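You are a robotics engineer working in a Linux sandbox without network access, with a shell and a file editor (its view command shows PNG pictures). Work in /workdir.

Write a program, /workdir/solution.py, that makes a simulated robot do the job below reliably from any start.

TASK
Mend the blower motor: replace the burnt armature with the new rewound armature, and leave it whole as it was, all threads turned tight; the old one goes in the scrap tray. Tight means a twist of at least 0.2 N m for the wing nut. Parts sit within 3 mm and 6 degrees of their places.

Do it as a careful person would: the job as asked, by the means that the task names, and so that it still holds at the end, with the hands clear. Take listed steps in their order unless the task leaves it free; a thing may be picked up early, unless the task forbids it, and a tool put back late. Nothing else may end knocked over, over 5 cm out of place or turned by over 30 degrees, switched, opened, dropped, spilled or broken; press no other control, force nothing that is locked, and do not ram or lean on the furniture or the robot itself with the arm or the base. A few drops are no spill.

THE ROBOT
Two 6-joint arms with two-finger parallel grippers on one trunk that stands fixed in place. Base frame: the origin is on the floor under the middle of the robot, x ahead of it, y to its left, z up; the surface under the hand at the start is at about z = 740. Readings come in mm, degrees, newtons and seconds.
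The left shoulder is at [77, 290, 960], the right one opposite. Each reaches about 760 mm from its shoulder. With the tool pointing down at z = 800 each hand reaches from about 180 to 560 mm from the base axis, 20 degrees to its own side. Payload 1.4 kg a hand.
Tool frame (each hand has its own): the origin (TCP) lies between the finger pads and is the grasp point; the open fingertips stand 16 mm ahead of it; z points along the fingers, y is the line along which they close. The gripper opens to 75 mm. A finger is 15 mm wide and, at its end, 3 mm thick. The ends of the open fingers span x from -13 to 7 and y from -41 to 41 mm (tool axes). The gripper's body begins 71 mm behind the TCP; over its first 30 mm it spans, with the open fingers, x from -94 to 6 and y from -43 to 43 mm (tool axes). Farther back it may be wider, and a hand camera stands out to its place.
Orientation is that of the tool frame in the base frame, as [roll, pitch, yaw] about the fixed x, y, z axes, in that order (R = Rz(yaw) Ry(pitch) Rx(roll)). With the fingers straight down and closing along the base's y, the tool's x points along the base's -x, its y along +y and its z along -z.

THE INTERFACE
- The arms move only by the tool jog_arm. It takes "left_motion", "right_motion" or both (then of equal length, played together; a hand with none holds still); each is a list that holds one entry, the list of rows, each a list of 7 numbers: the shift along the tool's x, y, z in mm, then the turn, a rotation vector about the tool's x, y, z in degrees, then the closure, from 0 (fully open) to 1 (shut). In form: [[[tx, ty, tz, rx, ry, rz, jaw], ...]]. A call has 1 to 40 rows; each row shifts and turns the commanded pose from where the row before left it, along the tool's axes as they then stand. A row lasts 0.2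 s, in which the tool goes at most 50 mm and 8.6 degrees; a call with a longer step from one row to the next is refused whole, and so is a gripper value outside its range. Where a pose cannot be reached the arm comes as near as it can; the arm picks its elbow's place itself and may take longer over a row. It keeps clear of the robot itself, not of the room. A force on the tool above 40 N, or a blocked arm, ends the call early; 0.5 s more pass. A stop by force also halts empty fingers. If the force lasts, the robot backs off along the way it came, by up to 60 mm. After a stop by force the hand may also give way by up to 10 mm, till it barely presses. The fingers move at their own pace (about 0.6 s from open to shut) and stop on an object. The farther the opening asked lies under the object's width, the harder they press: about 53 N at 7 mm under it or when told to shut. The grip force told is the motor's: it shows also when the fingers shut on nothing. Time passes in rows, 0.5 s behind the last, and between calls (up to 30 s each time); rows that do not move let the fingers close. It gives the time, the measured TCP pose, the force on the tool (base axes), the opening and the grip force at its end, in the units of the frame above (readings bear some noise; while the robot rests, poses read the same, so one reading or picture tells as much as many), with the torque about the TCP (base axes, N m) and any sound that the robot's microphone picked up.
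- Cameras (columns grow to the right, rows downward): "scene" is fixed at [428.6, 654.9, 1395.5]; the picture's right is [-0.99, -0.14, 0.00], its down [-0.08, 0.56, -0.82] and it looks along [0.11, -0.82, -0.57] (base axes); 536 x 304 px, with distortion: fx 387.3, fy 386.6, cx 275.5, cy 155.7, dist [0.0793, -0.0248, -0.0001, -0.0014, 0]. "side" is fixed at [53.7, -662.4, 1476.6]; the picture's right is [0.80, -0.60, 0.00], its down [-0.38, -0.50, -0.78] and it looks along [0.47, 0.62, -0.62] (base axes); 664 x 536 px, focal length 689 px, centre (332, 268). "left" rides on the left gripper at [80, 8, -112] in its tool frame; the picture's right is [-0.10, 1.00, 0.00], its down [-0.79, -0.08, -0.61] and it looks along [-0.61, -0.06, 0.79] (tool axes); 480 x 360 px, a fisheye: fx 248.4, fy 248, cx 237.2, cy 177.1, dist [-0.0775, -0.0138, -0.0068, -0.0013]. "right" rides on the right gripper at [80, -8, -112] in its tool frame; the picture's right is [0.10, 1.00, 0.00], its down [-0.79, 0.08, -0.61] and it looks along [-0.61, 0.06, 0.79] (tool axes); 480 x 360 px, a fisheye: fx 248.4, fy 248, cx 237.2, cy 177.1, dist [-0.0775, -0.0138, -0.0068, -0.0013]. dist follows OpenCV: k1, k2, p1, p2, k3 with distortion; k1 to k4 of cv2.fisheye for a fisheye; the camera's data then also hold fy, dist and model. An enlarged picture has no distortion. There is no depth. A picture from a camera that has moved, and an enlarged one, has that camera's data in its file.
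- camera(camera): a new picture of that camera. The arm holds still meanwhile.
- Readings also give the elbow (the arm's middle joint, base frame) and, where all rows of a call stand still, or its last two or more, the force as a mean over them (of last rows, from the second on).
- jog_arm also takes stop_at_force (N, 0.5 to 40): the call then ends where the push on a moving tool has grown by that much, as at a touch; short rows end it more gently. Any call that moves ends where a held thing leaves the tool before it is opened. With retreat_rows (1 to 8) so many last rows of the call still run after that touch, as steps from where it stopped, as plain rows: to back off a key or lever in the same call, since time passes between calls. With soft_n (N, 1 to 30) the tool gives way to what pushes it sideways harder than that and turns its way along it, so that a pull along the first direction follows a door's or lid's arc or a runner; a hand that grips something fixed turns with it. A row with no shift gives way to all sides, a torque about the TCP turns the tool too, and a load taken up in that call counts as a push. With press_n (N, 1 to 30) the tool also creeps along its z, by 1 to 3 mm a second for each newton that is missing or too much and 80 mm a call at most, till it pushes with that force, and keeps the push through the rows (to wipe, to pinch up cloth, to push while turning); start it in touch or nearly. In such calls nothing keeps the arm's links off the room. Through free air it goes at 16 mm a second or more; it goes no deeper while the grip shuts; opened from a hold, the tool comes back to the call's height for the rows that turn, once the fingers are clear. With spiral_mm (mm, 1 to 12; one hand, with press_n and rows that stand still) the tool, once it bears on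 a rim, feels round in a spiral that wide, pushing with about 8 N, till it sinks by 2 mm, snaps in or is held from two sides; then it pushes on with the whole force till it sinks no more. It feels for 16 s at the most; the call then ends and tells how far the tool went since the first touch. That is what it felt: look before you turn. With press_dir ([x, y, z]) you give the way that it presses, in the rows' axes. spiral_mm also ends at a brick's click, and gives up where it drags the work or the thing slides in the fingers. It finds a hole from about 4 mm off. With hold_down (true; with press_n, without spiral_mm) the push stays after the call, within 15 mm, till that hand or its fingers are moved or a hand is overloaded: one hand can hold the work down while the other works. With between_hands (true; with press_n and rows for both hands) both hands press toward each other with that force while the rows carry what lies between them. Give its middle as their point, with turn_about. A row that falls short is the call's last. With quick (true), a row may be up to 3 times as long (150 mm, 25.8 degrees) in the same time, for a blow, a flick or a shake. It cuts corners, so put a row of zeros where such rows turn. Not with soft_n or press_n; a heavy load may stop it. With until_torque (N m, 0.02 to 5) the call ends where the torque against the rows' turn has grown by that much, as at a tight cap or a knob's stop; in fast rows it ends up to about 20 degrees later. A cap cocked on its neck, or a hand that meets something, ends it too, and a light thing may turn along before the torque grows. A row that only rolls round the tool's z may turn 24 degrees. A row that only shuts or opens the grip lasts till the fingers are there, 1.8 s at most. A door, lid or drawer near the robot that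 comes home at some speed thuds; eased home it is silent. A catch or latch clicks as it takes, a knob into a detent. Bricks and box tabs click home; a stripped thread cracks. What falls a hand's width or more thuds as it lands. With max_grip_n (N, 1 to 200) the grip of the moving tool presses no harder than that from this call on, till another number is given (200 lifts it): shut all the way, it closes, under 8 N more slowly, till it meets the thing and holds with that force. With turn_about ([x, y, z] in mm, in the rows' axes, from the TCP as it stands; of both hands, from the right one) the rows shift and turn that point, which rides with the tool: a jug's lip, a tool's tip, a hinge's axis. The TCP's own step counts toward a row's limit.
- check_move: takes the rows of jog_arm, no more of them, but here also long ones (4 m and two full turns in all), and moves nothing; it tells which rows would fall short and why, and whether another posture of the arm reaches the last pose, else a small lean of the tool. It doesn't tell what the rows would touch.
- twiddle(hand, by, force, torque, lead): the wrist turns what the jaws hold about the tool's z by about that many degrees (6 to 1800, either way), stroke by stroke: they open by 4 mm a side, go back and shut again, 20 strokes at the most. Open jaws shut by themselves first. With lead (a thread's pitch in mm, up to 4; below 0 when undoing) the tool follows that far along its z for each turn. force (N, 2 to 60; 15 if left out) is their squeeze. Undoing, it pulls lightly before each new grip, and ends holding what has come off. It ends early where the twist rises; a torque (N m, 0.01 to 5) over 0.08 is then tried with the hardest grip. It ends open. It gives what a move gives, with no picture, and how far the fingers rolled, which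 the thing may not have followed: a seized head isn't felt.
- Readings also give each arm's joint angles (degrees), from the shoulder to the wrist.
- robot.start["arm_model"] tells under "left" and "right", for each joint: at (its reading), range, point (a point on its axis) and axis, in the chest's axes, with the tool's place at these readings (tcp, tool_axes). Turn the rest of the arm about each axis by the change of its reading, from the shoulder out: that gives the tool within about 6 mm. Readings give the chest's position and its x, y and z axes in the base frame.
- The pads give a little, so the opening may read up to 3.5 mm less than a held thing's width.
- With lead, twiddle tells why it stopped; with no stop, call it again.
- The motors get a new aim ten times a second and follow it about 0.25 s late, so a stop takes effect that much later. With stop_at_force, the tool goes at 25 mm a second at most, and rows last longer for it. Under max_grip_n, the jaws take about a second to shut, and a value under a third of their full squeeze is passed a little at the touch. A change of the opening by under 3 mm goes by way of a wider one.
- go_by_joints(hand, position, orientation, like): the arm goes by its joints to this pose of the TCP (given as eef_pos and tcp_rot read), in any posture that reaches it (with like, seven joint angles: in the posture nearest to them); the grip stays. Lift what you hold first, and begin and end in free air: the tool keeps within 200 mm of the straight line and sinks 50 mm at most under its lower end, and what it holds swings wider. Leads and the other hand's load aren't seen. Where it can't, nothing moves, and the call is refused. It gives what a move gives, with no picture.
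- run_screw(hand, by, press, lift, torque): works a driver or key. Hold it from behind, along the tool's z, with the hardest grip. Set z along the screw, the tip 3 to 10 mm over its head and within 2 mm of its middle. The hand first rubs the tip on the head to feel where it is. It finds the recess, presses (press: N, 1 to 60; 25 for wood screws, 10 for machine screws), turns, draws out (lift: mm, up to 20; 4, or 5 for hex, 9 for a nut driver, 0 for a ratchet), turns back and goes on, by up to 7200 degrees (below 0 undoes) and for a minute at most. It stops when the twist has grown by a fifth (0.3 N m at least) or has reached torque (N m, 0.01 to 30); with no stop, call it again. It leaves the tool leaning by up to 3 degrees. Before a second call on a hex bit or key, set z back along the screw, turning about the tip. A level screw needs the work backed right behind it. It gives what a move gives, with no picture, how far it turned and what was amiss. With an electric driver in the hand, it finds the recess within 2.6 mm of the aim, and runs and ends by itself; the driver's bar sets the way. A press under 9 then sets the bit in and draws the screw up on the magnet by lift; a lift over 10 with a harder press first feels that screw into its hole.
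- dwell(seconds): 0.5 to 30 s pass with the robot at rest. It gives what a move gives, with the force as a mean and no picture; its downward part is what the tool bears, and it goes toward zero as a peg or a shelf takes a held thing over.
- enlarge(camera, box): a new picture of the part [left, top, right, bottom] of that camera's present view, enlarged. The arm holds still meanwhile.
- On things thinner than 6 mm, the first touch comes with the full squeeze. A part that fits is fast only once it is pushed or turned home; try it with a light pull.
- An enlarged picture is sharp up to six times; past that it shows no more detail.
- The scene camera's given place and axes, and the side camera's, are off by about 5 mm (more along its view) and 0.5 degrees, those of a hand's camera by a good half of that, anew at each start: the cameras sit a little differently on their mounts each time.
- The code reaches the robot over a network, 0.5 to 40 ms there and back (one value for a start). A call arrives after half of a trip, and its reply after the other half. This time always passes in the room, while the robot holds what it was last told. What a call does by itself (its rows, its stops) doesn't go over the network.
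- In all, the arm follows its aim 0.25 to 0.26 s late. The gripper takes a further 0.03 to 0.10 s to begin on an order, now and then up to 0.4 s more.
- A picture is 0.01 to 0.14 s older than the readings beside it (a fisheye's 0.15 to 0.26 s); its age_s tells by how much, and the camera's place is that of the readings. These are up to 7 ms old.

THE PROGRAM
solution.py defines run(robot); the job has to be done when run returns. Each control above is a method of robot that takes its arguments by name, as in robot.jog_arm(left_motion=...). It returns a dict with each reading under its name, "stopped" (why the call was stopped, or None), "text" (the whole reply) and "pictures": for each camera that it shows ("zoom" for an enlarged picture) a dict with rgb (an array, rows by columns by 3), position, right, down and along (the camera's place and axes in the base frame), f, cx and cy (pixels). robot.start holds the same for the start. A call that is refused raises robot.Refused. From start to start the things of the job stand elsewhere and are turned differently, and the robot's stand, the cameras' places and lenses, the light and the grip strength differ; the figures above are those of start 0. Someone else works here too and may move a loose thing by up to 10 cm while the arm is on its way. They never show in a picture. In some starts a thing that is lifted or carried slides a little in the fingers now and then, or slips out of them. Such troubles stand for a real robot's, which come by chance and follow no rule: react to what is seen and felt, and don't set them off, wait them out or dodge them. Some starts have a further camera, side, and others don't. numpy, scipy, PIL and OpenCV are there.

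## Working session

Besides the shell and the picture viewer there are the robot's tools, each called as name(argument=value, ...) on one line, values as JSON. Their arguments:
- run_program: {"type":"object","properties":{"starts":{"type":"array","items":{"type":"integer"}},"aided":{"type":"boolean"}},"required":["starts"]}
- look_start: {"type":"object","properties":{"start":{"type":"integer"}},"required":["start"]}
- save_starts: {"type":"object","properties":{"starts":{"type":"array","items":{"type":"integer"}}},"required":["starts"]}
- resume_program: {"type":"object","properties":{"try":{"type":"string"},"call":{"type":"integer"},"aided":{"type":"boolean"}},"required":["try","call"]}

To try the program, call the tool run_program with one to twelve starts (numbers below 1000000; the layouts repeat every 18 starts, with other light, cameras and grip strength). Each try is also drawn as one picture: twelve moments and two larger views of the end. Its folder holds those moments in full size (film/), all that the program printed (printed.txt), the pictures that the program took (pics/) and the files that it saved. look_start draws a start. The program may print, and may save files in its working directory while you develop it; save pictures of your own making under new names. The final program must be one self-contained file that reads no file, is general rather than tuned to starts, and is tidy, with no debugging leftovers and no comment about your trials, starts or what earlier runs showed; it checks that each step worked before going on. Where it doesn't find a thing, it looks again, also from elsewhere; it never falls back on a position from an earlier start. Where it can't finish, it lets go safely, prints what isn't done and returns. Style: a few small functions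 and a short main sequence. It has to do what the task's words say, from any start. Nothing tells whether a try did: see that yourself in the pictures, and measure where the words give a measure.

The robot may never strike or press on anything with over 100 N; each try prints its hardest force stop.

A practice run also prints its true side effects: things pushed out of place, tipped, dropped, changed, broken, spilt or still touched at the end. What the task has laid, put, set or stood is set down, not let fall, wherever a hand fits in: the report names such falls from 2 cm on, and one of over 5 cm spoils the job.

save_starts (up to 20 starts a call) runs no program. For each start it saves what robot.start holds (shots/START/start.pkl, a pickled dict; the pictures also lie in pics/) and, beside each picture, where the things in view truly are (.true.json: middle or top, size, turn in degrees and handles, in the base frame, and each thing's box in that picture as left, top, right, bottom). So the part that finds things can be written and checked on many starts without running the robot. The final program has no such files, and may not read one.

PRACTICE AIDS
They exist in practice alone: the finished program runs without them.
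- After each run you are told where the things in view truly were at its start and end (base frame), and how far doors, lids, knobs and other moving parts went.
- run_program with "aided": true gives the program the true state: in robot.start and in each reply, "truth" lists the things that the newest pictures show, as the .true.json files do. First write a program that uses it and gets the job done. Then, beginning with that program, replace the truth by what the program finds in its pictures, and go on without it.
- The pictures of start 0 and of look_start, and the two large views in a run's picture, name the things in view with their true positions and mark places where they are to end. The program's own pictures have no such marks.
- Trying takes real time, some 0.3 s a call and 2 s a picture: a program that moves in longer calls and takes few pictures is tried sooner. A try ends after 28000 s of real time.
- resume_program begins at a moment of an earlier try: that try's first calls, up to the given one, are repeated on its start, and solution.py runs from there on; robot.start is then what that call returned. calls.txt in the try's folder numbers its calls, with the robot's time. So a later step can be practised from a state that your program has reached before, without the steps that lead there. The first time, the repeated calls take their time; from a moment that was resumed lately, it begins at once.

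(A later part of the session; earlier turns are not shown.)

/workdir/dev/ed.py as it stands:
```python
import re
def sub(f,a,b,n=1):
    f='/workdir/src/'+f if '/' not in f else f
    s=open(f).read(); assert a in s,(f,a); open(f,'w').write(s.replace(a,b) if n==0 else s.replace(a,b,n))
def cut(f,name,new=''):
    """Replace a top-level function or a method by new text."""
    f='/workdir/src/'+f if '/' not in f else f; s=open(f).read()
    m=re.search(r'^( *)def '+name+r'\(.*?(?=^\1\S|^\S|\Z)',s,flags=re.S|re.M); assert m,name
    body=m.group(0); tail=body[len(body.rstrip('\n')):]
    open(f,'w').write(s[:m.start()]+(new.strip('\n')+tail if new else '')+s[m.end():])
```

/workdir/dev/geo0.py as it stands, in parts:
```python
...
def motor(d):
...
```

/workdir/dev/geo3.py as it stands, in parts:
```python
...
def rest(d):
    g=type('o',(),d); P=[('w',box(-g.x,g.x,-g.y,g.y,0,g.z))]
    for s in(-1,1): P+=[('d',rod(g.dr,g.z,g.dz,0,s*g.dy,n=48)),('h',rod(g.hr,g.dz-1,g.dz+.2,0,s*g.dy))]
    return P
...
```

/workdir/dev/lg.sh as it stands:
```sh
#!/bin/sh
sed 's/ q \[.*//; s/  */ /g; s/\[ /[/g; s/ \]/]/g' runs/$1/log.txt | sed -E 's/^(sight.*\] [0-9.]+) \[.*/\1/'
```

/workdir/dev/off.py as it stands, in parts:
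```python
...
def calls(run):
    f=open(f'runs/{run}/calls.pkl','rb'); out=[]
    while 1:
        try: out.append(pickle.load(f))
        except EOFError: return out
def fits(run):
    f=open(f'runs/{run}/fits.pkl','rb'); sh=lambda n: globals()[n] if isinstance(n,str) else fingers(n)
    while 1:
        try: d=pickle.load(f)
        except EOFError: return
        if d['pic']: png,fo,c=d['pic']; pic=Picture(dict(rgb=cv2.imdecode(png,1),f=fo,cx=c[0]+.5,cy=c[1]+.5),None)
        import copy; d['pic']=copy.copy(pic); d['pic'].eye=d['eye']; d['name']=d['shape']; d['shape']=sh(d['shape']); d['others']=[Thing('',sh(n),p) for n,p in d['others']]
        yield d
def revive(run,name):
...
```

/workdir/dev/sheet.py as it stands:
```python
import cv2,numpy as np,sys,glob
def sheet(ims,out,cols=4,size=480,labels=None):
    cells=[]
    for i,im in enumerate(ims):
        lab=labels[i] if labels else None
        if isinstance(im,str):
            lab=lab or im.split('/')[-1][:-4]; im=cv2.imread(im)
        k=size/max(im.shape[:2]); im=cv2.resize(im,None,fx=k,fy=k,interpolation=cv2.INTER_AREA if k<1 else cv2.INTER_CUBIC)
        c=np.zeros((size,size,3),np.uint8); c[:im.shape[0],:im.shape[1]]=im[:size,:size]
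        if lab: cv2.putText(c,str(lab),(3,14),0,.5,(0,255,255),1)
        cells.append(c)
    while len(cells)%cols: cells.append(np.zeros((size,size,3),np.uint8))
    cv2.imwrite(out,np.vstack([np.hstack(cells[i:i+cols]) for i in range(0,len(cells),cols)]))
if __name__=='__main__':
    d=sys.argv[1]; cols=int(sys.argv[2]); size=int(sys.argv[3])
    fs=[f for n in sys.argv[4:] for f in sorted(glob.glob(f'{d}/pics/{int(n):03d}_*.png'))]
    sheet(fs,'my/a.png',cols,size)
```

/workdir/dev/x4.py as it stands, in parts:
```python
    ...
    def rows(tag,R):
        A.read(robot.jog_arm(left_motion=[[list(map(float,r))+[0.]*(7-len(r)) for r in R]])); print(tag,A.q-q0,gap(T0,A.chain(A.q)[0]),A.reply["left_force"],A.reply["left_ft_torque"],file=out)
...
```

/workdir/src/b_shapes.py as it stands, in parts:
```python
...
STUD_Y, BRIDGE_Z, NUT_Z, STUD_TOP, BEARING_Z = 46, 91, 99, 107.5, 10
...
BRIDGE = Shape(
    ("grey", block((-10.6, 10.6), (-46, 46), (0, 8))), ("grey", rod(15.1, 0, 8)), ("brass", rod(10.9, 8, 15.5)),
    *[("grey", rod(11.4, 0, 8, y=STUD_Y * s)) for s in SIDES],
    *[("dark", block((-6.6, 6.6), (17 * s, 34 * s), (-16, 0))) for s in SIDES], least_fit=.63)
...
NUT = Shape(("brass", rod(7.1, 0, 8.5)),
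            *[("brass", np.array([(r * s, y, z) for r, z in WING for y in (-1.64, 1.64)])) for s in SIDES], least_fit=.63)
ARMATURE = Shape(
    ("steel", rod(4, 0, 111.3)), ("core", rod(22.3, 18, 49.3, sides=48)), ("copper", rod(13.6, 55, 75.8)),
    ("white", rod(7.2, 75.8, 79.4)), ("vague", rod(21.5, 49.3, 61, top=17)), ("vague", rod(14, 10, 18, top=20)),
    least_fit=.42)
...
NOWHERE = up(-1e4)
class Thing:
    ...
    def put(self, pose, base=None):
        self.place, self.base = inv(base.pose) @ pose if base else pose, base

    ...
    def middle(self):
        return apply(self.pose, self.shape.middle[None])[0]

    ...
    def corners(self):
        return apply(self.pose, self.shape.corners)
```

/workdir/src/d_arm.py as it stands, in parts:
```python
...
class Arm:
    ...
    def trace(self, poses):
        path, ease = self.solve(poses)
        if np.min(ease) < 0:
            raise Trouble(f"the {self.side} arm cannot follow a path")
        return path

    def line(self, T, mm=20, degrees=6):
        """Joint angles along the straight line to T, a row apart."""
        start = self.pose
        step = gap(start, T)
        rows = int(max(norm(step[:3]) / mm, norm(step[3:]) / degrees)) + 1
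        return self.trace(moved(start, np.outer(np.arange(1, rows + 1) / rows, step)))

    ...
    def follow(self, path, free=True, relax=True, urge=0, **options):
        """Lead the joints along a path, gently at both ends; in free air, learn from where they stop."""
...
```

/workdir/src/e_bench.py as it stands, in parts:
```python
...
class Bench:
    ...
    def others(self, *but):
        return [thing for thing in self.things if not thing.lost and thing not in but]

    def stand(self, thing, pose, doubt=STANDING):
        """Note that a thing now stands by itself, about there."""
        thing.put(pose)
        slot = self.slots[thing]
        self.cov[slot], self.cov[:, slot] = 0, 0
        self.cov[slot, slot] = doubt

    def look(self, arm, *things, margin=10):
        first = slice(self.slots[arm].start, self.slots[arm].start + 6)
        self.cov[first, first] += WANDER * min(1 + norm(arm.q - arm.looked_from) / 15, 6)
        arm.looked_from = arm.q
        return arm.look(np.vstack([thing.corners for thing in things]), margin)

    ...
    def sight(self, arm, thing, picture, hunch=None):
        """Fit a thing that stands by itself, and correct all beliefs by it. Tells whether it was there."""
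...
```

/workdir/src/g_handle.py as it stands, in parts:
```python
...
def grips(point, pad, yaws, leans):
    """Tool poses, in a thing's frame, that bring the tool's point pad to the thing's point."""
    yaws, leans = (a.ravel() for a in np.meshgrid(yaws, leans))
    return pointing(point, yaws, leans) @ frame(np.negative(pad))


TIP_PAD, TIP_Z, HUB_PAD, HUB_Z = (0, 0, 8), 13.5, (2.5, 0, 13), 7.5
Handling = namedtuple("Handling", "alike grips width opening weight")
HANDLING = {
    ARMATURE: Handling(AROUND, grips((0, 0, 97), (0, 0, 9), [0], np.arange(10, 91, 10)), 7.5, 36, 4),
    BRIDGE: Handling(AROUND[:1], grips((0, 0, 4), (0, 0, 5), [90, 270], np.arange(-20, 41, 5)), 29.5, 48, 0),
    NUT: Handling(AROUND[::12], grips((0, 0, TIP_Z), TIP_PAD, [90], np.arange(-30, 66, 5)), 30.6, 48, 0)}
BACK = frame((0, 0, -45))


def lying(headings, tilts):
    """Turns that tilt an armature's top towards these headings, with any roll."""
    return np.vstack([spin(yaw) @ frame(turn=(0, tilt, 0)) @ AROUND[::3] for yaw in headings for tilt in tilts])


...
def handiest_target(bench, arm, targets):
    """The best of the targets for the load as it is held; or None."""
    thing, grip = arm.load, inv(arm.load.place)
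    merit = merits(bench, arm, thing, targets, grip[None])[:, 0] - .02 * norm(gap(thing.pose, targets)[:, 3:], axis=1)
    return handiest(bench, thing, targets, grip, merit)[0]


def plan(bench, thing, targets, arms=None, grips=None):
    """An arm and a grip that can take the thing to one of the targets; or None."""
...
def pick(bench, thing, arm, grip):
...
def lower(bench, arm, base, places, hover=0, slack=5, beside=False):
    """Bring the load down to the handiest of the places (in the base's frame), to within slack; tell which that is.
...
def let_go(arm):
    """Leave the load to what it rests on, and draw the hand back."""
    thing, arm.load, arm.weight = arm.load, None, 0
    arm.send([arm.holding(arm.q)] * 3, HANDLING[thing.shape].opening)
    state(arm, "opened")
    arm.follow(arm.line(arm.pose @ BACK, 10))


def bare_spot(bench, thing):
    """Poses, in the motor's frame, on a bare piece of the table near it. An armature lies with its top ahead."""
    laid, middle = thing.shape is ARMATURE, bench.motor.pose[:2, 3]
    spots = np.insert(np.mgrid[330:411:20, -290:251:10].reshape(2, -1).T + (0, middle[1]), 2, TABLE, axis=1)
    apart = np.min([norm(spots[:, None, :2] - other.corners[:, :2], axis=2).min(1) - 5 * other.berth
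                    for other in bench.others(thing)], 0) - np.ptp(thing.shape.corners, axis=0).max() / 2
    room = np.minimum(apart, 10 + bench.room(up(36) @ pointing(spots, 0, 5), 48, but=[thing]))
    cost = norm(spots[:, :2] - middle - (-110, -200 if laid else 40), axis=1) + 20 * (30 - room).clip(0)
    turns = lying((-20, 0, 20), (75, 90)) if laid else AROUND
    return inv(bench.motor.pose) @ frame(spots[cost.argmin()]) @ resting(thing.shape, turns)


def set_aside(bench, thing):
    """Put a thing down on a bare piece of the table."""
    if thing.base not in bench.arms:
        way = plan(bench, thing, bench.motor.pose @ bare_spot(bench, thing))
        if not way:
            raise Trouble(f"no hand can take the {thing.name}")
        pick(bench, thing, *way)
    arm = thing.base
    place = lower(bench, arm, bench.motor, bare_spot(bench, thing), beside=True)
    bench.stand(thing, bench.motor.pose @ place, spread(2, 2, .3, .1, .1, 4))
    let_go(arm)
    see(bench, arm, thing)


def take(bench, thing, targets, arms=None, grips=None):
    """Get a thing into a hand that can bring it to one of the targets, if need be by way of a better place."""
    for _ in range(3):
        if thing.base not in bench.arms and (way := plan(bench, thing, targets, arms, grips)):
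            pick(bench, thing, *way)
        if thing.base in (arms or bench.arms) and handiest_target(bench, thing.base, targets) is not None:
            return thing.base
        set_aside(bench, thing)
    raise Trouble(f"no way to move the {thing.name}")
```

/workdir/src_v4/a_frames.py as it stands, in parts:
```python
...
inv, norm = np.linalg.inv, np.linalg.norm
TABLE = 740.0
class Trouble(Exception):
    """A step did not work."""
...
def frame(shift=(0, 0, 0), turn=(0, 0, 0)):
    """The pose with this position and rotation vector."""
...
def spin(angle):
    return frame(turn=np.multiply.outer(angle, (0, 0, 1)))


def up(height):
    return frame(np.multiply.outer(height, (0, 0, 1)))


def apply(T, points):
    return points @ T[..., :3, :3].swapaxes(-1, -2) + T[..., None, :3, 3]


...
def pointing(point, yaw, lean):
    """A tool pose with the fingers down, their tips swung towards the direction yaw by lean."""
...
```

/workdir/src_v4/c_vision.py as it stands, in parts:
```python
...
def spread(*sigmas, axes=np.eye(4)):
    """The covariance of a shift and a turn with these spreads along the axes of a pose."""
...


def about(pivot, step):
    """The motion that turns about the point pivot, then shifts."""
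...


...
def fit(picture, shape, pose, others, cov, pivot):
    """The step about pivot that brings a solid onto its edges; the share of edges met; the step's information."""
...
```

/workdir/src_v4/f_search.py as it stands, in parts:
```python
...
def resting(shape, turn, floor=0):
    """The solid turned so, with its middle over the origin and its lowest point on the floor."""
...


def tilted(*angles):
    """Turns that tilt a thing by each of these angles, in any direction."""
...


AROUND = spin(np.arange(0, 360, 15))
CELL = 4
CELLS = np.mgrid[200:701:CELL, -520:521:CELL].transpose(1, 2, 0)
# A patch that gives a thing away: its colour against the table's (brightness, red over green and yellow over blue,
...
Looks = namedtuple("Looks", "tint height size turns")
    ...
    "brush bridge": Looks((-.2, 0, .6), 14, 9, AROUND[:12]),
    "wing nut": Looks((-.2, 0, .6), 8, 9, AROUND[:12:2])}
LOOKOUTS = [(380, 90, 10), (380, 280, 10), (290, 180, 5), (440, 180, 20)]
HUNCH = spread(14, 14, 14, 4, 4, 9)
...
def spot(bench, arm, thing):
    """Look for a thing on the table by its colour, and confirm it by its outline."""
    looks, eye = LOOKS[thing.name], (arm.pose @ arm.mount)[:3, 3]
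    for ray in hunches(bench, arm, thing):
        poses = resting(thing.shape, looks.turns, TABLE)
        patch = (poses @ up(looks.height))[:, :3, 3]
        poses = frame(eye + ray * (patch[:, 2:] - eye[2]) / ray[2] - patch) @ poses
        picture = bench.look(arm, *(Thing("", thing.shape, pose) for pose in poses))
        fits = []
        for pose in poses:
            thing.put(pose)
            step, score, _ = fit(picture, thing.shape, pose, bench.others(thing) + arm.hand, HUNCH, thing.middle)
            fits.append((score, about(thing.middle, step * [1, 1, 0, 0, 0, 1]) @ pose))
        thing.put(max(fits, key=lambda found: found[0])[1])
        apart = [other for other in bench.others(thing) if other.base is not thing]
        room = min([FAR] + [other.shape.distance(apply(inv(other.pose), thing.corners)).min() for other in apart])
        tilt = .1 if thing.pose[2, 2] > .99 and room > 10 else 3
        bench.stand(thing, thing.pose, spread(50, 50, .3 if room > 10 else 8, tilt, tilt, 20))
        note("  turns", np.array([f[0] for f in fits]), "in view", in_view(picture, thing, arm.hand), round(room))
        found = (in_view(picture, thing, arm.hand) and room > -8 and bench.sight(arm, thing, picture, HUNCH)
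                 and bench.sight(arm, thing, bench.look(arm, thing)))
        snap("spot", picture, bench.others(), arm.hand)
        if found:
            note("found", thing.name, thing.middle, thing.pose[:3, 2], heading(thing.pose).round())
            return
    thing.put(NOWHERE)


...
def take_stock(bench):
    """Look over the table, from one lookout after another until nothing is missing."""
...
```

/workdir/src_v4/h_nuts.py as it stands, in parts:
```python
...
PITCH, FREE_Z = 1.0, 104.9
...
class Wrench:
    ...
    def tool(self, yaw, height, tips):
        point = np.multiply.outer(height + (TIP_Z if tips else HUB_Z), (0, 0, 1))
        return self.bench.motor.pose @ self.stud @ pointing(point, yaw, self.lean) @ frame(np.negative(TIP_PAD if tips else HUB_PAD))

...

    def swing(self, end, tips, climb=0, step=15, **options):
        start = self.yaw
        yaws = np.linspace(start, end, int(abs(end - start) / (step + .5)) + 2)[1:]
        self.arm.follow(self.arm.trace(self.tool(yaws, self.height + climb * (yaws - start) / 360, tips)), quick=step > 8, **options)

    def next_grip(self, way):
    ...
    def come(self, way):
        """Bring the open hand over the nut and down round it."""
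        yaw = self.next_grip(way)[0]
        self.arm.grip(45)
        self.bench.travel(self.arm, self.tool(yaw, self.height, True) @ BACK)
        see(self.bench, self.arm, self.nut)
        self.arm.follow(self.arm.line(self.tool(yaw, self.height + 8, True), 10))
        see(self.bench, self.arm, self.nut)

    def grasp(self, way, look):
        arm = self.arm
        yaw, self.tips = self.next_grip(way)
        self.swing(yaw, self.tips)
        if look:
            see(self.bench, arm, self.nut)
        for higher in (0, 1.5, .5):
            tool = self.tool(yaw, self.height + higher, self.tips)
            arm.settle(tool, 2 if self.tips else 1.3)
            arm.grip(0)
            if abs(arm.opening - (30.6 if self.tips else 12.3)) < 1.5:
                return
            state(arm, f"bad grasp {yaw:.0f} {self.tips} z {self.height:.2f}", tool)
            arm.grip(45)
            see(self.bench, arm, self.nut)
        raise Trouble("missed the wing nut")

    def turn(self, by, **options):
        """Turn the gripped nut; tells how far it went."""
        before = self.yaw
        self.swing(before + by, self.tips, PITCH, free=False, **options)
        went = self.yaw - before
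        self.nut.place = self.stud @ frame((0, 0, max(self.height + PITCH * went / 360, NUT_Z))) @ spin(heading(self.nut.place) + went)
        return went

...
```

```bash
cd /workdir; export PYTHONPATH=$PYTHONPATH:dev; python3 - <<'EOF'
from off import *
C=calls('040_start73')
for i in range(803,830):
    n,kw,r=C[i]; rows=kw.get('left_motion',[[]])[0]
    if n=='enlarge': print(i+1,n); continue
    print(i+1,n,len(rows),'jaw',round(rows[-1][6],2) if rows else '',r['t'],r['left_eef_pos'],r['left_tcp_rot'],'o',r['left_opening'],r['left_grasp_force'],'F',r['left_force'],r['left_ft_torque'])
EOF
ls runs/040_start73/*.jpg | tail -22 | head -8; ls runs/040_start70/*spot*.jpg | tail -32 | head -12
```

```text
804 jog_arm 9 jaw 1.0 1311.4 [545.2, 266.1, 858.2] [-179.5, 14.2, 134.1] o 12.4 50.9 F [-3.9, 0.3, 0.1] [-0.08, 0.05, 0.08]
805 jog_arm 2 jaw 0.4 1312.5 [545.5, 265.5, 857.3] [-179.6, 14.4, 134.1] o 45.2 0.0 F [1.7, -0.2, 0.4] [-0.03, 0.02, -0.05]
806 jog_arm 9 jaw 0.4 1314.8 [548.8, 263.8, 859.6] [-179.8, 15.5, -135.5] o 45.2 0.1 F [1.0, 0.1, 1.5] [0.06, 0.01, -0.04]
807 jog_arm 2 jaw 1.0 1316.5 [548.5, 264.3, 859.6] [-179.9, 15.6, -135.5] o 30.4 51.2 F [0.6, 0.5, 0.9] [0.01, 0.04, 0.01]
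808 jog_arm 9 jaw 1.0 1318.8 [544.5, 267.2, 859.3] [-179.4, 14.1, 134.2] o 30.4 51.0 F [-3.8, -0.2, 0.3] [0.07, 0.0, 0.02]
809 jog_arm 2 jaw 0.4 1319.9 [544.7, 266.3, 859.2] [-179.5, 14.3, 134.2] o 45.6 0.1 F [0.7, 0.3, 0.6] [0.02, 0.03, 0.0]
810 jog_arm 9 jaw 0.4 1322.3 [548.0, 264.8, 858.4] [-180.0, 15.4, -136.2] o 45.6 0.1 F [0.2, 0.5, 0.2] [-0.01, 0.01, -0.04]
811 dwell 0 jaw  1323.3 [548.0, 264.8, 858.4] [-180.0, 15.4, -136.2] o 45.6 0.1 F [-0.1, -0.4, -1.0] [-0.03, -0.01, -0.02]
812 enlarge
813 jog_arm 2 jaw 1.0 1324.9 [547.8, 263.8, 856.8] [-179.9, 15.3, -136.2] o 12.4 50.8 F [2.0, -0.7, 0.8] [-0.03, 0.0, -0.01]
814 jog_arm 10 jaw 1.0 1327.4 [547.1, 264.9, 856.9] [179.9, 14.8, -155.9] o 12.4 51.2 F [1.5, -0.3, -0.1] [-0.1, -0.12, 0.03]
815 jog_arm 10 jaw 1.0 1330.0 [546.0, 263.7, 857.0] [179.9, 14.6, -175.7] o 12.4 51.3 F [4.6, -0.1, 0.1] [-0.02, 0.03, 0.07]
816 jog_arm 9 jaw 1.0 1332.3 [545.1, 266.2, 856.4] [179.9, 14.3, 166.4] o 12.4 51.1 F [-2.5, -0.4, 0.2] [-0.04, 0.02, 0.06]
817 jog_arm 9 jaw 1.0 1334.7 [544.3, 266.1, 856.3] [-179.9, 14.0, 147.7] o 12.4 51.0 F [-3.0, 0.8, -0.2] [-0.01, 0.02, 0.06]
818 jog_arm 9 jaw 1.0 1337.0 [544.1, 268.1, 856.4] [-179.2, 13.4, 131.0] o 12.4 50.8 F [-3.4, -0.3, 0.2] [0.0, 0.01, 0.05]
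819 jog_arm 2 jaw 0.4 1338.1 [543.1, 267.2, 853.2] [-179.1, 13.2, 131.0] o 45.2 0.1 F [-1.7, -0.3, 0.9] [0.0, -0.03, -0.05]
820 jog_arm 9 jaw 0.4 1340.4 [517.6, 257.7, 851.8] [176.1, 9.2, -142.6] o 45.2 0.0 F [0.3, -1.2, 2.4] [-0.05, 0.07, -0.1]
821 jog_arm 4 jaw 0.4 1341.8 [517.6, 257.9, 851.7] [176.1, 9.3, -142.2] o 45.2 0.1 F [-3.2, -1.7, 0.5] [-0.05, 0.11, -0.08]
822 jog_arm 4 jaw 0.4 1343.1 [517.7, 257.8, 851.8] [176.2, 9.3, -141.9] o 45.2 0.0 F [-1.3, -2.4, 0.7] [-0.06, 0.09, -0.1]
823 jog_arm 4 jaw 0.4 1344.4 [517.7, 257.9, 851.9] [176.3, 9.3, -141.8] o 45.2 0.0 F [-1.2, -1.3, 0.4] [-0.04, 0.12, -0.12]
824 jog_arm 4 jaw 0.4 1345.7 [517.6, 261.1, 854.0] [175.4, 9.9, -141.5] o 45.0 0.2 F [-6.9, 0.4, -0.5] [-0.04, 0.06, -0.06]
825 jog_arm 4 jaw 0.4 1347.0 [517.8, 267.8, 854.5] [174.8, 10.2, -141.4] o 45.0 0.0 F [-5.5, 1.2, -1.0] [-0.03, 0.08, -0.05]
826 jog_arm 4 jaw 0.4 1348.4 [555.0, 265.3, 862.1] [-179.0, 16.9, -138.8] o 45.2 0.0 F [2.2, -0.6, -0.3] [-0.04, 0.05, -0.08]
827 jog_arm 2 jaw 1.0 1350.0 [565.2, 273.1, 862.3] [-178.2, 19.5, -137.2] o 2.2 50.3 F [-2.5, 3.0, 0.6] [0.01, -0.19, -0.03]
828 jog_arm 2 jaw 0.4 1351.5 [567.2, 274.4, 862.9] [-178.0, 20.0, -136.5] o 44.8 0.2 F [0.0, 0.7, -1.0] [0.01, 0.12, -0.01]
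829 dwell 0 jaw  1352.5 [567.3, 274.4, 862.9] [-178.0, 20.0, -136.5] o 44.8 0.0 F [-0.8, 1.0, -0.6] [0.01, 0.07, -0.06]
830 enlarge
runs/040_start73/v058_refine.jpg
runs/040_start73/v059_refine.jpg
runs/040_start73/v060_refine.jpg
runs/040_start73/v061_refine.jpg
runs/040_start73/v062_refine.jpg
runs/040_start73/v063_refine.jpg
runs/040_start73/v064_refine.jpg
runs/040_start73/v065_refine.jpg
runs/040_start70/v003_spot.jpg
runs/040_start70/v004_spot.jpg
runs/040_start70/v006_spot.jpg
runs/040_start70/v008_spot.jpg
runs/040_start70/v010_spot.jpg
runs/040_start70/v032_spot.jpg
runs/040_start70/v041_spot.jpg
runs/040_start70/v056_spot.jpg
runs/040_start70/v067_spot.jpg
runs/040_start70/v093_spot.jpg
runs/040_start70/v109_spot.jpg
runs/040_start70/v126_spot.jpg
```

```bash
cd /workdir; export PYTHONPATH=$PYTHONPATH:dev; python3 - <<'EOF'
from off import *
fs=sorted(glob.glob('runs/040_start70/v*_spot.jpg'))
print([f[-14:] for f in fs])
sheet([fs[i] for i in (5,6,7,8,9,10)],'my/s70.jpg',3,480)
EOF
sh dev/lg.sh 040_start70 | grep "hunches\|turns\|^travel" | sed -n 28,60p | cut -c1-140
```

```text
['/v003_spot.jpg', '/v004_spot.jpg', '/v006_spot.jpg', '/v008_spot.jpg', '/v010_spot.jpg', '/v032_spot.jpg', '/v041_spot.jpg', '/v056_spot.jpg', '/v067_spot.jpg', '/v093_spot.jpg', '/v109_spot.jpg', '/v126_spot.jpg', '/v164_spot.jpg', '/v181_spot.jpg', '/v197_spot.jpg', '/v221_spot.jpg', '/v237_spot.jpg', '/v254_spot.jpg', '/v292_spot.jpg', '/v309_spot.jpg', '/v325_spot.jpg', '/v349_spot.jpg', '/v365_spot.jpg', '/v382_spot.jpg', '/v420_spot.jpg', '/v437_spot.jpg', '/v453_spot.jpg']
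 turns [0.45 0.26 0.36 0.29 0.92 0.93] in view True -4
travel left [380. 90. 990.] level [988. 988.] spare 5.0 [25. 25.]
travel left [451.21 272.05 885.65] level [926. 926.] spare 0.9 [25. 20.4]
travel left [369.99 441.32 785.33] level [935. 935.] spare 2.0 [14.11 20.]
travel left [380. 90. 990.] level [891. 891.] spare 4.9 [24.94 25.]
travel left [415.85 270.76 889.24] level [926. 926.] spare 2.7 [25. 22.67]
travel left [481.63 -111.34 828.56] level [980. 940.] spare 1.1 [16.47 19.8]
travel left [380. 90. 990.] level [891. 891.] spare 5.0 [25. 25.]
hunches burnt armature [[464, -136], [540, -452]] [0.22 0.15]
 turns [0.3 0.42 0.29 0.39 0.29 0.6 0.7 0.71 0.28 0.32 0.32 0.35 0.33 0.49 0.5 0.39 0.34 0.46 0.73 0.42 0.33 0.33 0.33 0.28 0.39] in view Tr
travel left [380. 90. 990.] level [990. 990.] spare 5.0 [25. 25.]
travel left [343.17 165.88 889.15] level [891. 891.] spare 2.0 [25. 6.99]
travel left [449.56 270.52 921.06] level [981. 981.] spare 0.9 [19.38 16.94]
travel left [380. 90. 990.] level [896. 896.] spare 2.0 [17.19 40.]
travel left [370.67 442.6 810.09] level [891. 891.] spare 2.5 [40. 22.5]
travel left [450.19 270.94 904.85] level [935. 935.] spare 2.0 [16.55 18.29]
travel left [380. 90. 990.] level [926. 926.] spare 1.0 [18.68 40.]
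travel left [324.22 347.18 806.27] level [891. 891.] spare 8.5 [40. 28.5]
travel left [449.88 224.92 886.52] level [931. 931.] spare 2.0 [19.3 17.4]
travel left [380. 90. 990.] level [903. 903.] spare 4.1 [24.07 40.]
hunches wing nut [[340, 372]] [0.18]
 turns [0.29 0.39 0.38 0.45 0.33 0.2] in view True 40
travel left [270. 300. 1020.] level [992. 992.] spare 20.0 [40. 40.]
travel right [380. -90. 990.] level [990. 990.] spare 20.0 [40. 40.]
hunches wing nut [] []
travel right [270. -300. 1020.] level [989. 989.] spare 20.0 [40. 40.]
travel left [380. 280. 990.] level [990. 990.] spare 20.0 [40. 40.]
hunches wing nut [[340, 372]] [0.2]
 turns [0.3 0.39 0.39 0.33 0.32 0.32] in view True 40
travel left [270. 300. 1020.] level [987. 987.] spare 20.0 [40. 40.]
travel right [380. -280. 990.] level [990. 990.] spare 20.0 [40. 40.]
hunches wing nut [] []
travel right [270. -300. 1020.] level [993. 993.] spare 20.0 [40. 40.]
```

View /workdir/my/s70.jpg

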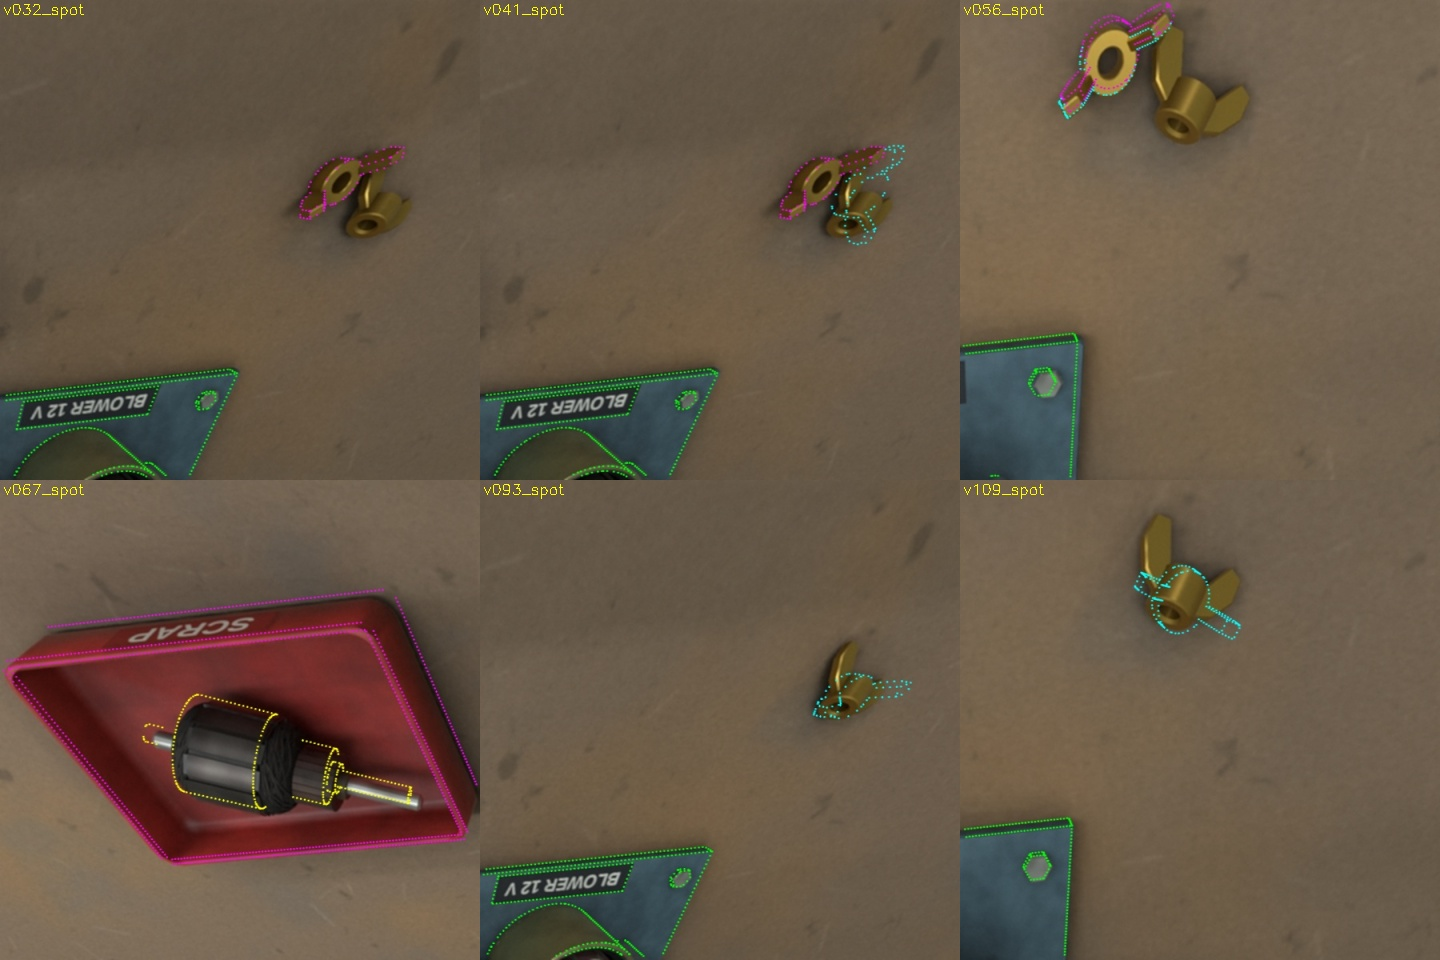

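```bash
cd /workdir; export PYTHONPATH=$PYTHONPATH:dev; cat > dev/lying.py <<'EOF'
from off import *
F=[d for d in fits('040_start70') if d['name']=='NUT' and d['who'].startswith('spot<') and d['call']>700]
seen=set(); n=0
for d in F:
    if d['call'] in seen: continue
    seen.add(d['call']); pic=d['pic']; at=d['pose'][:3,3]
    res=[]; t0=time.time()
    for tilt in (90,123):
      for roll in (-20,0,20) if tilt==90 else (0,):
        for yaw in range(0,360,30):
            pose=frame((*at[:2],0))@resting(NUT,spin(yaw)@frame(turn=(tilt,0,0))@spin(roll),TABLE)
            mid=apply(pose,NUT.middle[None])[0]
            step,score,_=fit(pic,NUT,pose,d['others'],HUNCH,mid); res.append((score,tilt,roll,yaw,about(mid,step)@pose))
    res.sort(key=lambda r:-r[0]); print(d['call'],at,round(time.time()-t0,1),'s',[(round(r[0],2),)+r[1:4] for r in res[:6]])
    P=res[0][4]; mid=apply(P,NUT.middle[None])[0]
    step,score,_=fit(pic,NUT,P,d['others'],spread(2,2,2,6,6,6),mid); P=about(mid,step)@P
    print('   score',round(score,2),'tilt',np.degrees(np.arccos(P[2,2])).round(),'x slope',np.degrees(np.arcsin(P[2,0])).round(),'heading of axis',np.degrees(np.arctan2(P[1,2],P[0,2])).round(),mid)
    n+=1
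    if n>4: break
EOF
python3 dev/lying.py
```

```text
734 [340. 372. 740.] 3.6 s [(np.float32(0.91), 123, 0, 240), (np.float32(0.84), 123, 0, 210), (np.float32(0.43), 90, -20, 180), (np.float32(0.43), 90, 0, 240), (np.float32(0.42), 90, 0, 180), (np.float32(0.41), 90, 0, 270)]
   score 0.87 tilt 118.0 x slope 0.0 heading of axis 147.0 [339.71 373.78 743.97]
751 [340. 372. 740.] 5.5 s [(np.float32(0.87), 123, 0, 240), (np.float32(0.44), 90, -20, 270), (np.float32(0.44), 90, 20, 240), (np.float32(0.42), 90, 0, 270), (np.float32(0.42), 90, 0, 240), (np.float32(0.41), 90, -20, 240)]
   score 0.84 tilt 119.0 x slope -1.0 heading of axis 147.0 [339.27 372.51 745.02]
768 [340. 372. 740.] 4.7 s [(np.float32(0.78), 123, 0, 240), (np.float32(0.76), 123, 0, 210), (np.float32(0.52), 90, 0, 240), (np.float32(0.48), 90, 0, 270), (np.float32(0.48), 123, 0, 270), (np.float32(0.46), 90, 20, 240)]
   score 0.78 tilt 119.0 x slope -1.0 heading of axis 146.0 [340.   373.61 744.99]
792 [340. 372. 740.] 3.5 s [(np.float32(0.86), 123, 0, 240), (np.float32(0.84), 123, 0, 210), (np.float32(0.79), 123, 0, 270), (np.float32(0.45), 90, -20, 180), (np.float32(0.43), 90, 0, 240), (np.float32(0.41), 90, 20, 330)]
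   score 0.88 tilt 118.0 x slope 1.0 heading of axis 147.0 [339.47 373.31 744.66]
809 [340. 372. 740.] 6.0 s [(np.float32(0.84), 123, 0, 270), (np.float32(0.83), 123, 0, 240), (np.float32(0.52), 90, 20, 240), (np.float32(0.45), 90, 0, 270), (np.float32(0.42), 90, 0, 240), (np.float32(0.42), 90, 20, 270)]
   score 0.85 tilt 119.0 x slope 0.0 heading of axis 147.0 [339.5  372.57 744.88]
```

```bash
cd /workdir; export PYTHONPATH=$PYTHONPATH:dev; python3 - <<'EOF'
from ed import *
sub('f_search.py','''    "wing nut": Looks((-.2, 0, .6), 8, 9, AROUND[:12:2])}''','''    "wing nut": Looks((-.2, 0, .6), 8, 9, np.r_[AROUND[:12:2], tilted(NUT_TOPPLED, 90), tilted(90) @ spin(20), tilted(90) @ spin(-20)])}''')
sub('f_search.py','''CELL = 4
''','''NUT_TOPPLED = 120
CELL = 4
''')
sub('f_search.py','''        fits = []
        for pose in poses:
            thing.put(pose)
            step, score, _ = fit(picture, thing.shape, pose, bench.others(thing) + arm.hand, HUNCH, thing.middle)
            fits.append((score, about(thing.middle, step * [1, 1, 0, 0, 0, 1]) @ pose))
''','''        fits, twins = [], [other for other in bench.others(thing) if other.shape is thing.shape]
        for pose in poses:
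            thing.put(pose)
            step, score, _ = fit(picture, thing.shape, pose, bench.others(thing) + arm.hand, HUNCH, thing.middle)
            thing.put(about(thing.middle, step * [1, 1, 0, 0, 0, 1]) @ pose)
            fits.append((score * all(norm(thing.middle - twin.middle) > 10 for twin in twins), thing.pose))
''')
sub('g_handle.py','''TIP_PAD, TIP_Z, HUB_PAD, HUB_Z = (0, 0, 8), 13.5, (2.5, 0, 13), 7.5
Handling = namedtuple("Handling", "alike grips width opening weight")
HANDLING = {
    ARMATURE: Handling(AROUND, grips((0, 0, 97), (0, 0, 9), [0], np.arange(10, 91, 10)), 7.5, 36, 4),
    BRIDGE: Handling(AROUND[:1], grips((0, 0, 4), (0, 0, 5), [90, 270], np.arange(-20, 41, 5)), 29.5, 48, 0),
    NUT: Handling(AROUND[::12], grips((0, 0, TIP_Z), TIP_PAD, [90], np.arange(-30, 66, 5)), 30.6, 48, 0)}
BACK = frame((0, 0, -45))


def lying(headings, tilts):
    """Turns that tilt an armature's top towards these headings, with any roll."""
    return np.vstack([spin(yaw) @ frame(turn=(0, tilt, 0)) @ AROUND[::3] for yaw in headings for tilt in tilts])
''','''def toppled_grips():
    """Grips on the wing tips of a toppled nut, with a corner of the fingertips just over the table."""
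    pose = resting(NUT, tilted(NUT_TOPPLED)[0])
    under = (*(pose @ up(TIP_Z))[:2, 3], .8)
    return inv(pose) @ np.vstack([grips(under, (np.clip(lean / 3, -6, 6.5), 0, 16), [90, 270], [lean]) for lean in range(-35, 51, 5)])


def lying(headings, tilts):
    """Turns that tilt an armature's top towards these headings, with any roll."""
    return np.vstack([spin(yaw) @ frame(turn=(0, tilt, 0)) @ AROUND[::3] for yaw in headings for tilt in tilts])


TIP_PAD, TIP_Z, HUB_PAD, HUB_Z = (0, 0, 5), 13.5, (2.5, 0, 13), 7.5
BACK = frame((0, 0, -45))
# Turns that leave a part the same; its grips; the opening on it and before it; its weight in N where that tells;
# and the ways to set it aside, the best first (a nut that is let go at a tilt of 35 degrees rights itself).
Handling = namedtuple("Handling", "alike grips width opening weight aside")
HANDLING = {
    ARMATURE: Handling(AROUND, grips((0, 0, 97), (0, 0, 9), [0], range(10, 91, 10)), 7.5, 36, 4, [lying((-20, 0, 20), (75, 90))]),
    BRIDGE: Handling(AROUND[:1], grips((0, 0, 4), (0, 0, 5), [90, 270], range(-20, 41, 5)), 29.5, 48, 0, [AROUND]),
    NUT: Handling(AROUND[::12], np.r_[grips((0, 0, TIP_Z), TIP_PAD, [90], range(-30, 66, 5)), toppled_grips()], 30.5, 48, 0,
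                  [AROUND, tilted(25, -25), tilted(35, -35), tilted(NUT_TOPPLED, -NUT_TOPPLED)[::6]])}
''')
cut('g_handle.py','bare_spot','''def bare_spot(bench, thing):
    """A frame on a bare piece of the table near the motor; for an armature, between the arms."""
    middle = bench.motor.pose[:2, 3]
    spots = np.insert(np.mgrid[330:411:20, -290:251:10].reshape(2, -1).T + (0, middle[1]), 2, TABLE, axis=1)
    apart = np.min([norm(spots[:, None, :2] - other.corners[:, :2], axis=2).min(1) - 5 * other.berth
                    for other in bench.others(thing)], 0) - np.ptp(thing.shape.corners, axis=0).max() / 2
    room = np.minimum(apart, 10 + bench.room(up(36) @ pointing(spots, 0, 5), 48, but=[thing]))
    wish = (370, 0) if thing.shape is ARMATURE else middle + (-110, 40)
    return frame(spots[np.argmin(norm(spots[:, :2] - wish, axis=1) + 20 * (30 - room).clip(0))])


def get(bench, thing, targets, arms=None, grips=None):
    """Pick a thing up if a hand can bring it to one of the targets; tell whether it is now held so."""
    if thing.base not in bench.arms and (way := plan(bench, thing, targets, arms, grips)):
        pick(bench, thing, *way)
    return thing.base in (arms or bench.arms) and handiest_target(bench, thing.base, targets) is not None
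''')
cut('g_handle.py','set_aside','''def set_aside(bench, thing):
    """Put a thing down on a bare piece of the table, and see where it has come to rest."""
    for turns in HANDLING[thing.shape].aside:
        places = inv(bench.motor.pose) @ bare_spot(bench, thing) @ resting(thing.shape, turns)
        if get(bench, thing, bench.motor.pose @ places):
            break
    else:
        raise Trouble(f"no way to set the {thing.name} aside")
    arm = thing.base
    place = lower(bench, arm, bench.motor, places, beside=True)
    bench.stand(thing, bench.motor.pose @ place, spread(2, 2, .3, .1, .1, 4))
    let_go(arm)
    if place[2, 2] < .99 or not bench.sight(arm, thing, bench.look(arm, thing, margin=15)):
        thing.put(NOWHERE)
        take_stock(bench)
''')
cut('g_handle.py','take','''def take(bench, thing, targets, arms=None, grips=None):
    """Get a thing into a hand that can bring it to one of the targets, if need be by way of a better place."""
    for _ in range(4):
        if get(bench, thing, targets, arms, grips):
            return thing.base
        set_aside(bench, thing)
    raise Trouble(f"no way to move the {thing.name}")
''')
sub('h_nuts.py','''        point = np.multiply.outer(height + (TIP_Z if tips else HUB_Z), (0, 0, 1))
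''','''        point = np.multiply.outer(np.maximum(height, NUT_Z + 3) + TIP_Z if tips else height + HUB_Z, (0, 0, 1))
''')
sub('h_nuts.py','''    def swing(self, end, tips, climb=0, step=15, **options):
        start = self.yaw
        yaws = np.linspace(start, end, int(abs(end - start) / (step + .5)) + 2)[1:]
        self.arm.follow(self.arm.trace(self.tool(yaws, self.height + climb * (yaws - start) / 360, tips)), quick=step > 8, **options)
''','''    def swing(self, end, gripping, step=15, **options):
        """Roll the hand round the stud: along the thread when gripping, else in an arch that clears the bridge."""
        start = self.yaw
        share = np.linspace(0, 1, int(abs(end - start) / (step + .5)) + 2)[1:]
        rise = share * (end - start) * PITCH / 360 if gripping else np.minimum(4, 12 * (1 - share))
        tools = up(rise) @ self.tool(start + share * (end - start), self.height, self.tips)
        self.arm.follow(self.arm.trace(tools), free=not gripping, quick=step > 8, **options)
''')
sub('h_nuts.py','self.swing(yaw, self.tips)','self.swing(yaw, False)')
sub('h_nuts.py','self.swing(before + by, self.tips, PITCH, free=False, **options)','self.swing(before + by, True, **options)')
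sub('h_nuts.py','''            tool = self.tool(yaw, self.height + higher, self.tips)''','''            tool = up(higher) @ self.tool(yaw, self.height, self.tips)''')
sub('h_nuts.py','''self.arm.line(self.tool(yaw, self.height + 8, True), 10)''','''self.arm.line(up(8) @ self.tool(yaw, self.height, True), 10)''')
sub('h_nuts.py','(30.6 if','(30.5 if')
EOF
cat > dev/nutplan.py <<'EOF'
from off import *
note=lambda *a:None
b=revive('040_start70','trouble183'); nut=b.nuts[1]; b.nuts[0].put(b.motor.pose@b.nuts[0].seat,b.motor)
for at in ((340,372),(380,100),(420,420)):
  for yaw in range(0,360,30):
    nut.put(frame((*at,0))@resting(NUT,spin(yaw)@frame(turn=(120,0,0)),TABLE)); t0=time.time()
    for k,turns in enumerate(HANDLING[NUT].aside):
        way=plan(b,nut,bare_spot(b,nut)@resting(NUT,turns))
        if way: break
    T=way and nut.pose@way[1]
    print(at,yaw,way and (k,way[0].side,round(np.degrees(np.arccos(-.9999*T[2,2])))),round(time.time()-t0,1),end='; ')
  print(bare_spot(b,nut)[:2,3])
EOF
python3 dev/nutplan.py
```

```text
plan wing nut None
plan wing nut None
plan wing nut None
plan wing nut ('left', np.float64(27.0), 'lean', 120)
(340, 372) 0 (3, 'left', 1) 5.7; plan wing nut None
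plan wing nut None
plan wing nut None
plan wing nut ('left', np.float64(27.0), 'lean', 120)
(340, 372) 30 (3, 'left', 1) 5.3; plan wing nut None
plan wing nut None
plan wing nut None
plan wing nut ('left', np.float64(27.0), 'lean', 120)
(340, 372) 60 (3, 'left', 1) 5.2; plan wing nut None
plan wing nut None
plan wing nut None
plan wing nut ('left', np.float64(27.0), 'lean', 125)
(340, 372) 90 (3, 'left', 5) 5.3; plan wing nut None
plan wing nut None
plan wing nut None
plan wing nut ('left', np.float64(27.0), 'lean', 120)
(340, 372) 120 (3, 'left', 1) 5.1; plan wing nut None
plan wing nut None
plan wing nut ('left', np.float64(22.2), 'lean', 85)
(340, 372) 150 (2, 'left', 35) 4.7; plan wing nut None
plan wing nut None
plan wing nut ('left', np.float64(24.0), 'lean', 85)
(340, 372) 180 (2, 'left', 35) 3.9; plan wing nut None
plan wing nut None
plan wing nut ('left', np.float64(23.2), 'lean', 85)
(340, 372) 210 (2, 'left', 35) 4.1; plan wing nut None
plan wing nut None
plan wing nut None
plan wing nut ('left', np.float64(27.0), 'lean', 120)
(340, 372) 240 (3, 'left', 1) 4.7; plan wing nut None
plan wing nut None
plan wing nut None
plan wing nut ('left', np.float64(27.0), 'lean', 120)
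(340, 372) 270 (3, 'left', 1) 4.6; plan wing nut None
plan wing nut None
plan wing nut None
plan wing nut ('left', np.float64(27.0), 'lean', 120)
(340, 372) 300 (3, 'left', 1) 4.8; plan wing nut None
plan wing nut None
plan wing nut ('left', np.float64(24.0), 'lean', 70)
(340, 372) 330 (2, 'left', 50) 5.1; [330.  352.2]
plan wing nut None
plan wing nut None
plan wing nut None
plan wing nut ('left', np.float64(26.8), 'lean', 110)
(380, 100) 0 (3, 'left', 10) 4.9; plan wing nut None
plan wing nut None
plan wing nut None
plan wing nut ('left', np.float64(26.8), 'lean', 110)
(380, 100) 30 (3, 'left', 10) 5.6; plan wing nut None
plan wing nut None
plan wing nut None
plan wing nut ('left', np.float64(26.8), 'lean', 130)
(380, 100) 60 (3, 'left', 10) 5.5; plan wing nut None
plan wing nut None
plan wing nut None
plan wing nut None
(380, 100) 90 None 5.9; plan wing nut None
plan wing nut None
plan wing nut None
plan wing nut None
(380, 100) 120 None 5.9; plan wing nut None
plan wing nut None
plan wing nut None
plan wing nut ('left', np.float64(23.7), 'lean', 150)
(380, 100) 150 (3, 'left', 30) 5.9; plan wing nut None
plan wing nut None
plan wing nut None
plan wing nut ('left', np.float64(26.8), 'lean', 130)
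(380, 100) 180 (3, 'left', 10) 5.3; plan wing nut None
plan wing nut None
plan wing nut None
plan wing nut ('left', np.float64(26.8), 'lean', 130)
(380, 100) 210 (3, 'left', 10) 5.0; plan wing nut None
plan wing nut None
plan wing nut None
plan wing nut ('left', np.float64(26.8), 'lean', 130)
(380, 100) 240 (3, 'left', 10) 5.8; plan wing nut None
plan wing nut None
plan wing nut None
plan wing nut None
(380, 100) 270 None 5.6; plan wing nut None
plan wing nut None
plan wing nut None
plan wing nut None
(380, 100) 300 None 6.3; plan wing nut None
plan wing nut None
plan wing nut ('left', np.float64(23.2), 'lean', 85)
(380, 100) 330 (2, 'left', 35) 5.1; [330.  352.2]
plan wing nut None
plan wing nut None
plan wing nut None
plan wing nut ('left', np.float64(27.0), 'lean', 120)
(420, 420) 0 (3, 'left', 1) 4.5; plan wing nut None
plan wing nut None
plan wing nut None
plan wing nut ('left', np.float64(26.8), 'lean', 130)
(420, 420) 30 (3, 'left', 10) 5.1; plan wing nut None
plan wing nut None
plan wing nut None
plan wing nut ('left', np.float64(27.0), 'lean', 120)
(420, 420) 60 (3, 'left', 1) 4.3; plan wing nut None
plan wing nut None
plan wing nut None
plan wing nut ('left', np.float64(27.0), 'lean', 120)
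(420, 420) 90 (3, 'left', 1) 5.0; plan wing nut None
plan wing nut None
plan wing nut None
plan wing nut ('left', np.float64(27.0), 'lean', 120)
(420, 420) 120 (3, 'left', 1) 5.4; plan wing nut None
plan wing nut None
plan wing nut None
plan wing nut ('left', np.float64(27.0), 'lean', 120)
(420, 420) 150 (3, 'left', 1) 5.1; plan wing nut None
plan wing nut None
plan wing nut ('left', np.float64(20.7), 'lean', 85)
(420, 420) 180 (2, 'left', 35) 4.7; plan wing nut None
plan wing nut None
plan wing nut ('left', np.float64(23.2), 'lean', 85)
(420, 420) 210 (2, 'left', 35) 4.9; plan wing nut None
plan wing nut None
plan wing nut ('left', np.float64(24.9), 'lean', 70)
(420, 420) 240 (2, 'left', 50) 4.8; plan wing nut None
plan wing nut None
plan wing nut ('left', np.float64(25.3), 'lean', 70)
(420, 420) 270 (2, 'left', 50) 3.5; plan wing nut None
plan wing nut None
plan wing nut ('left', np.float64(24.9), 'lean', 70)
(420, 420) 300 (2, 'left', 50) 3.4; plan wing nut None
plan wing nut None
plan wing nut ('left', np.float64(24.0), 'lean', 70)
(420, 420) 330 (2, 'left', 50) 4.5; [330.  352.2]
```

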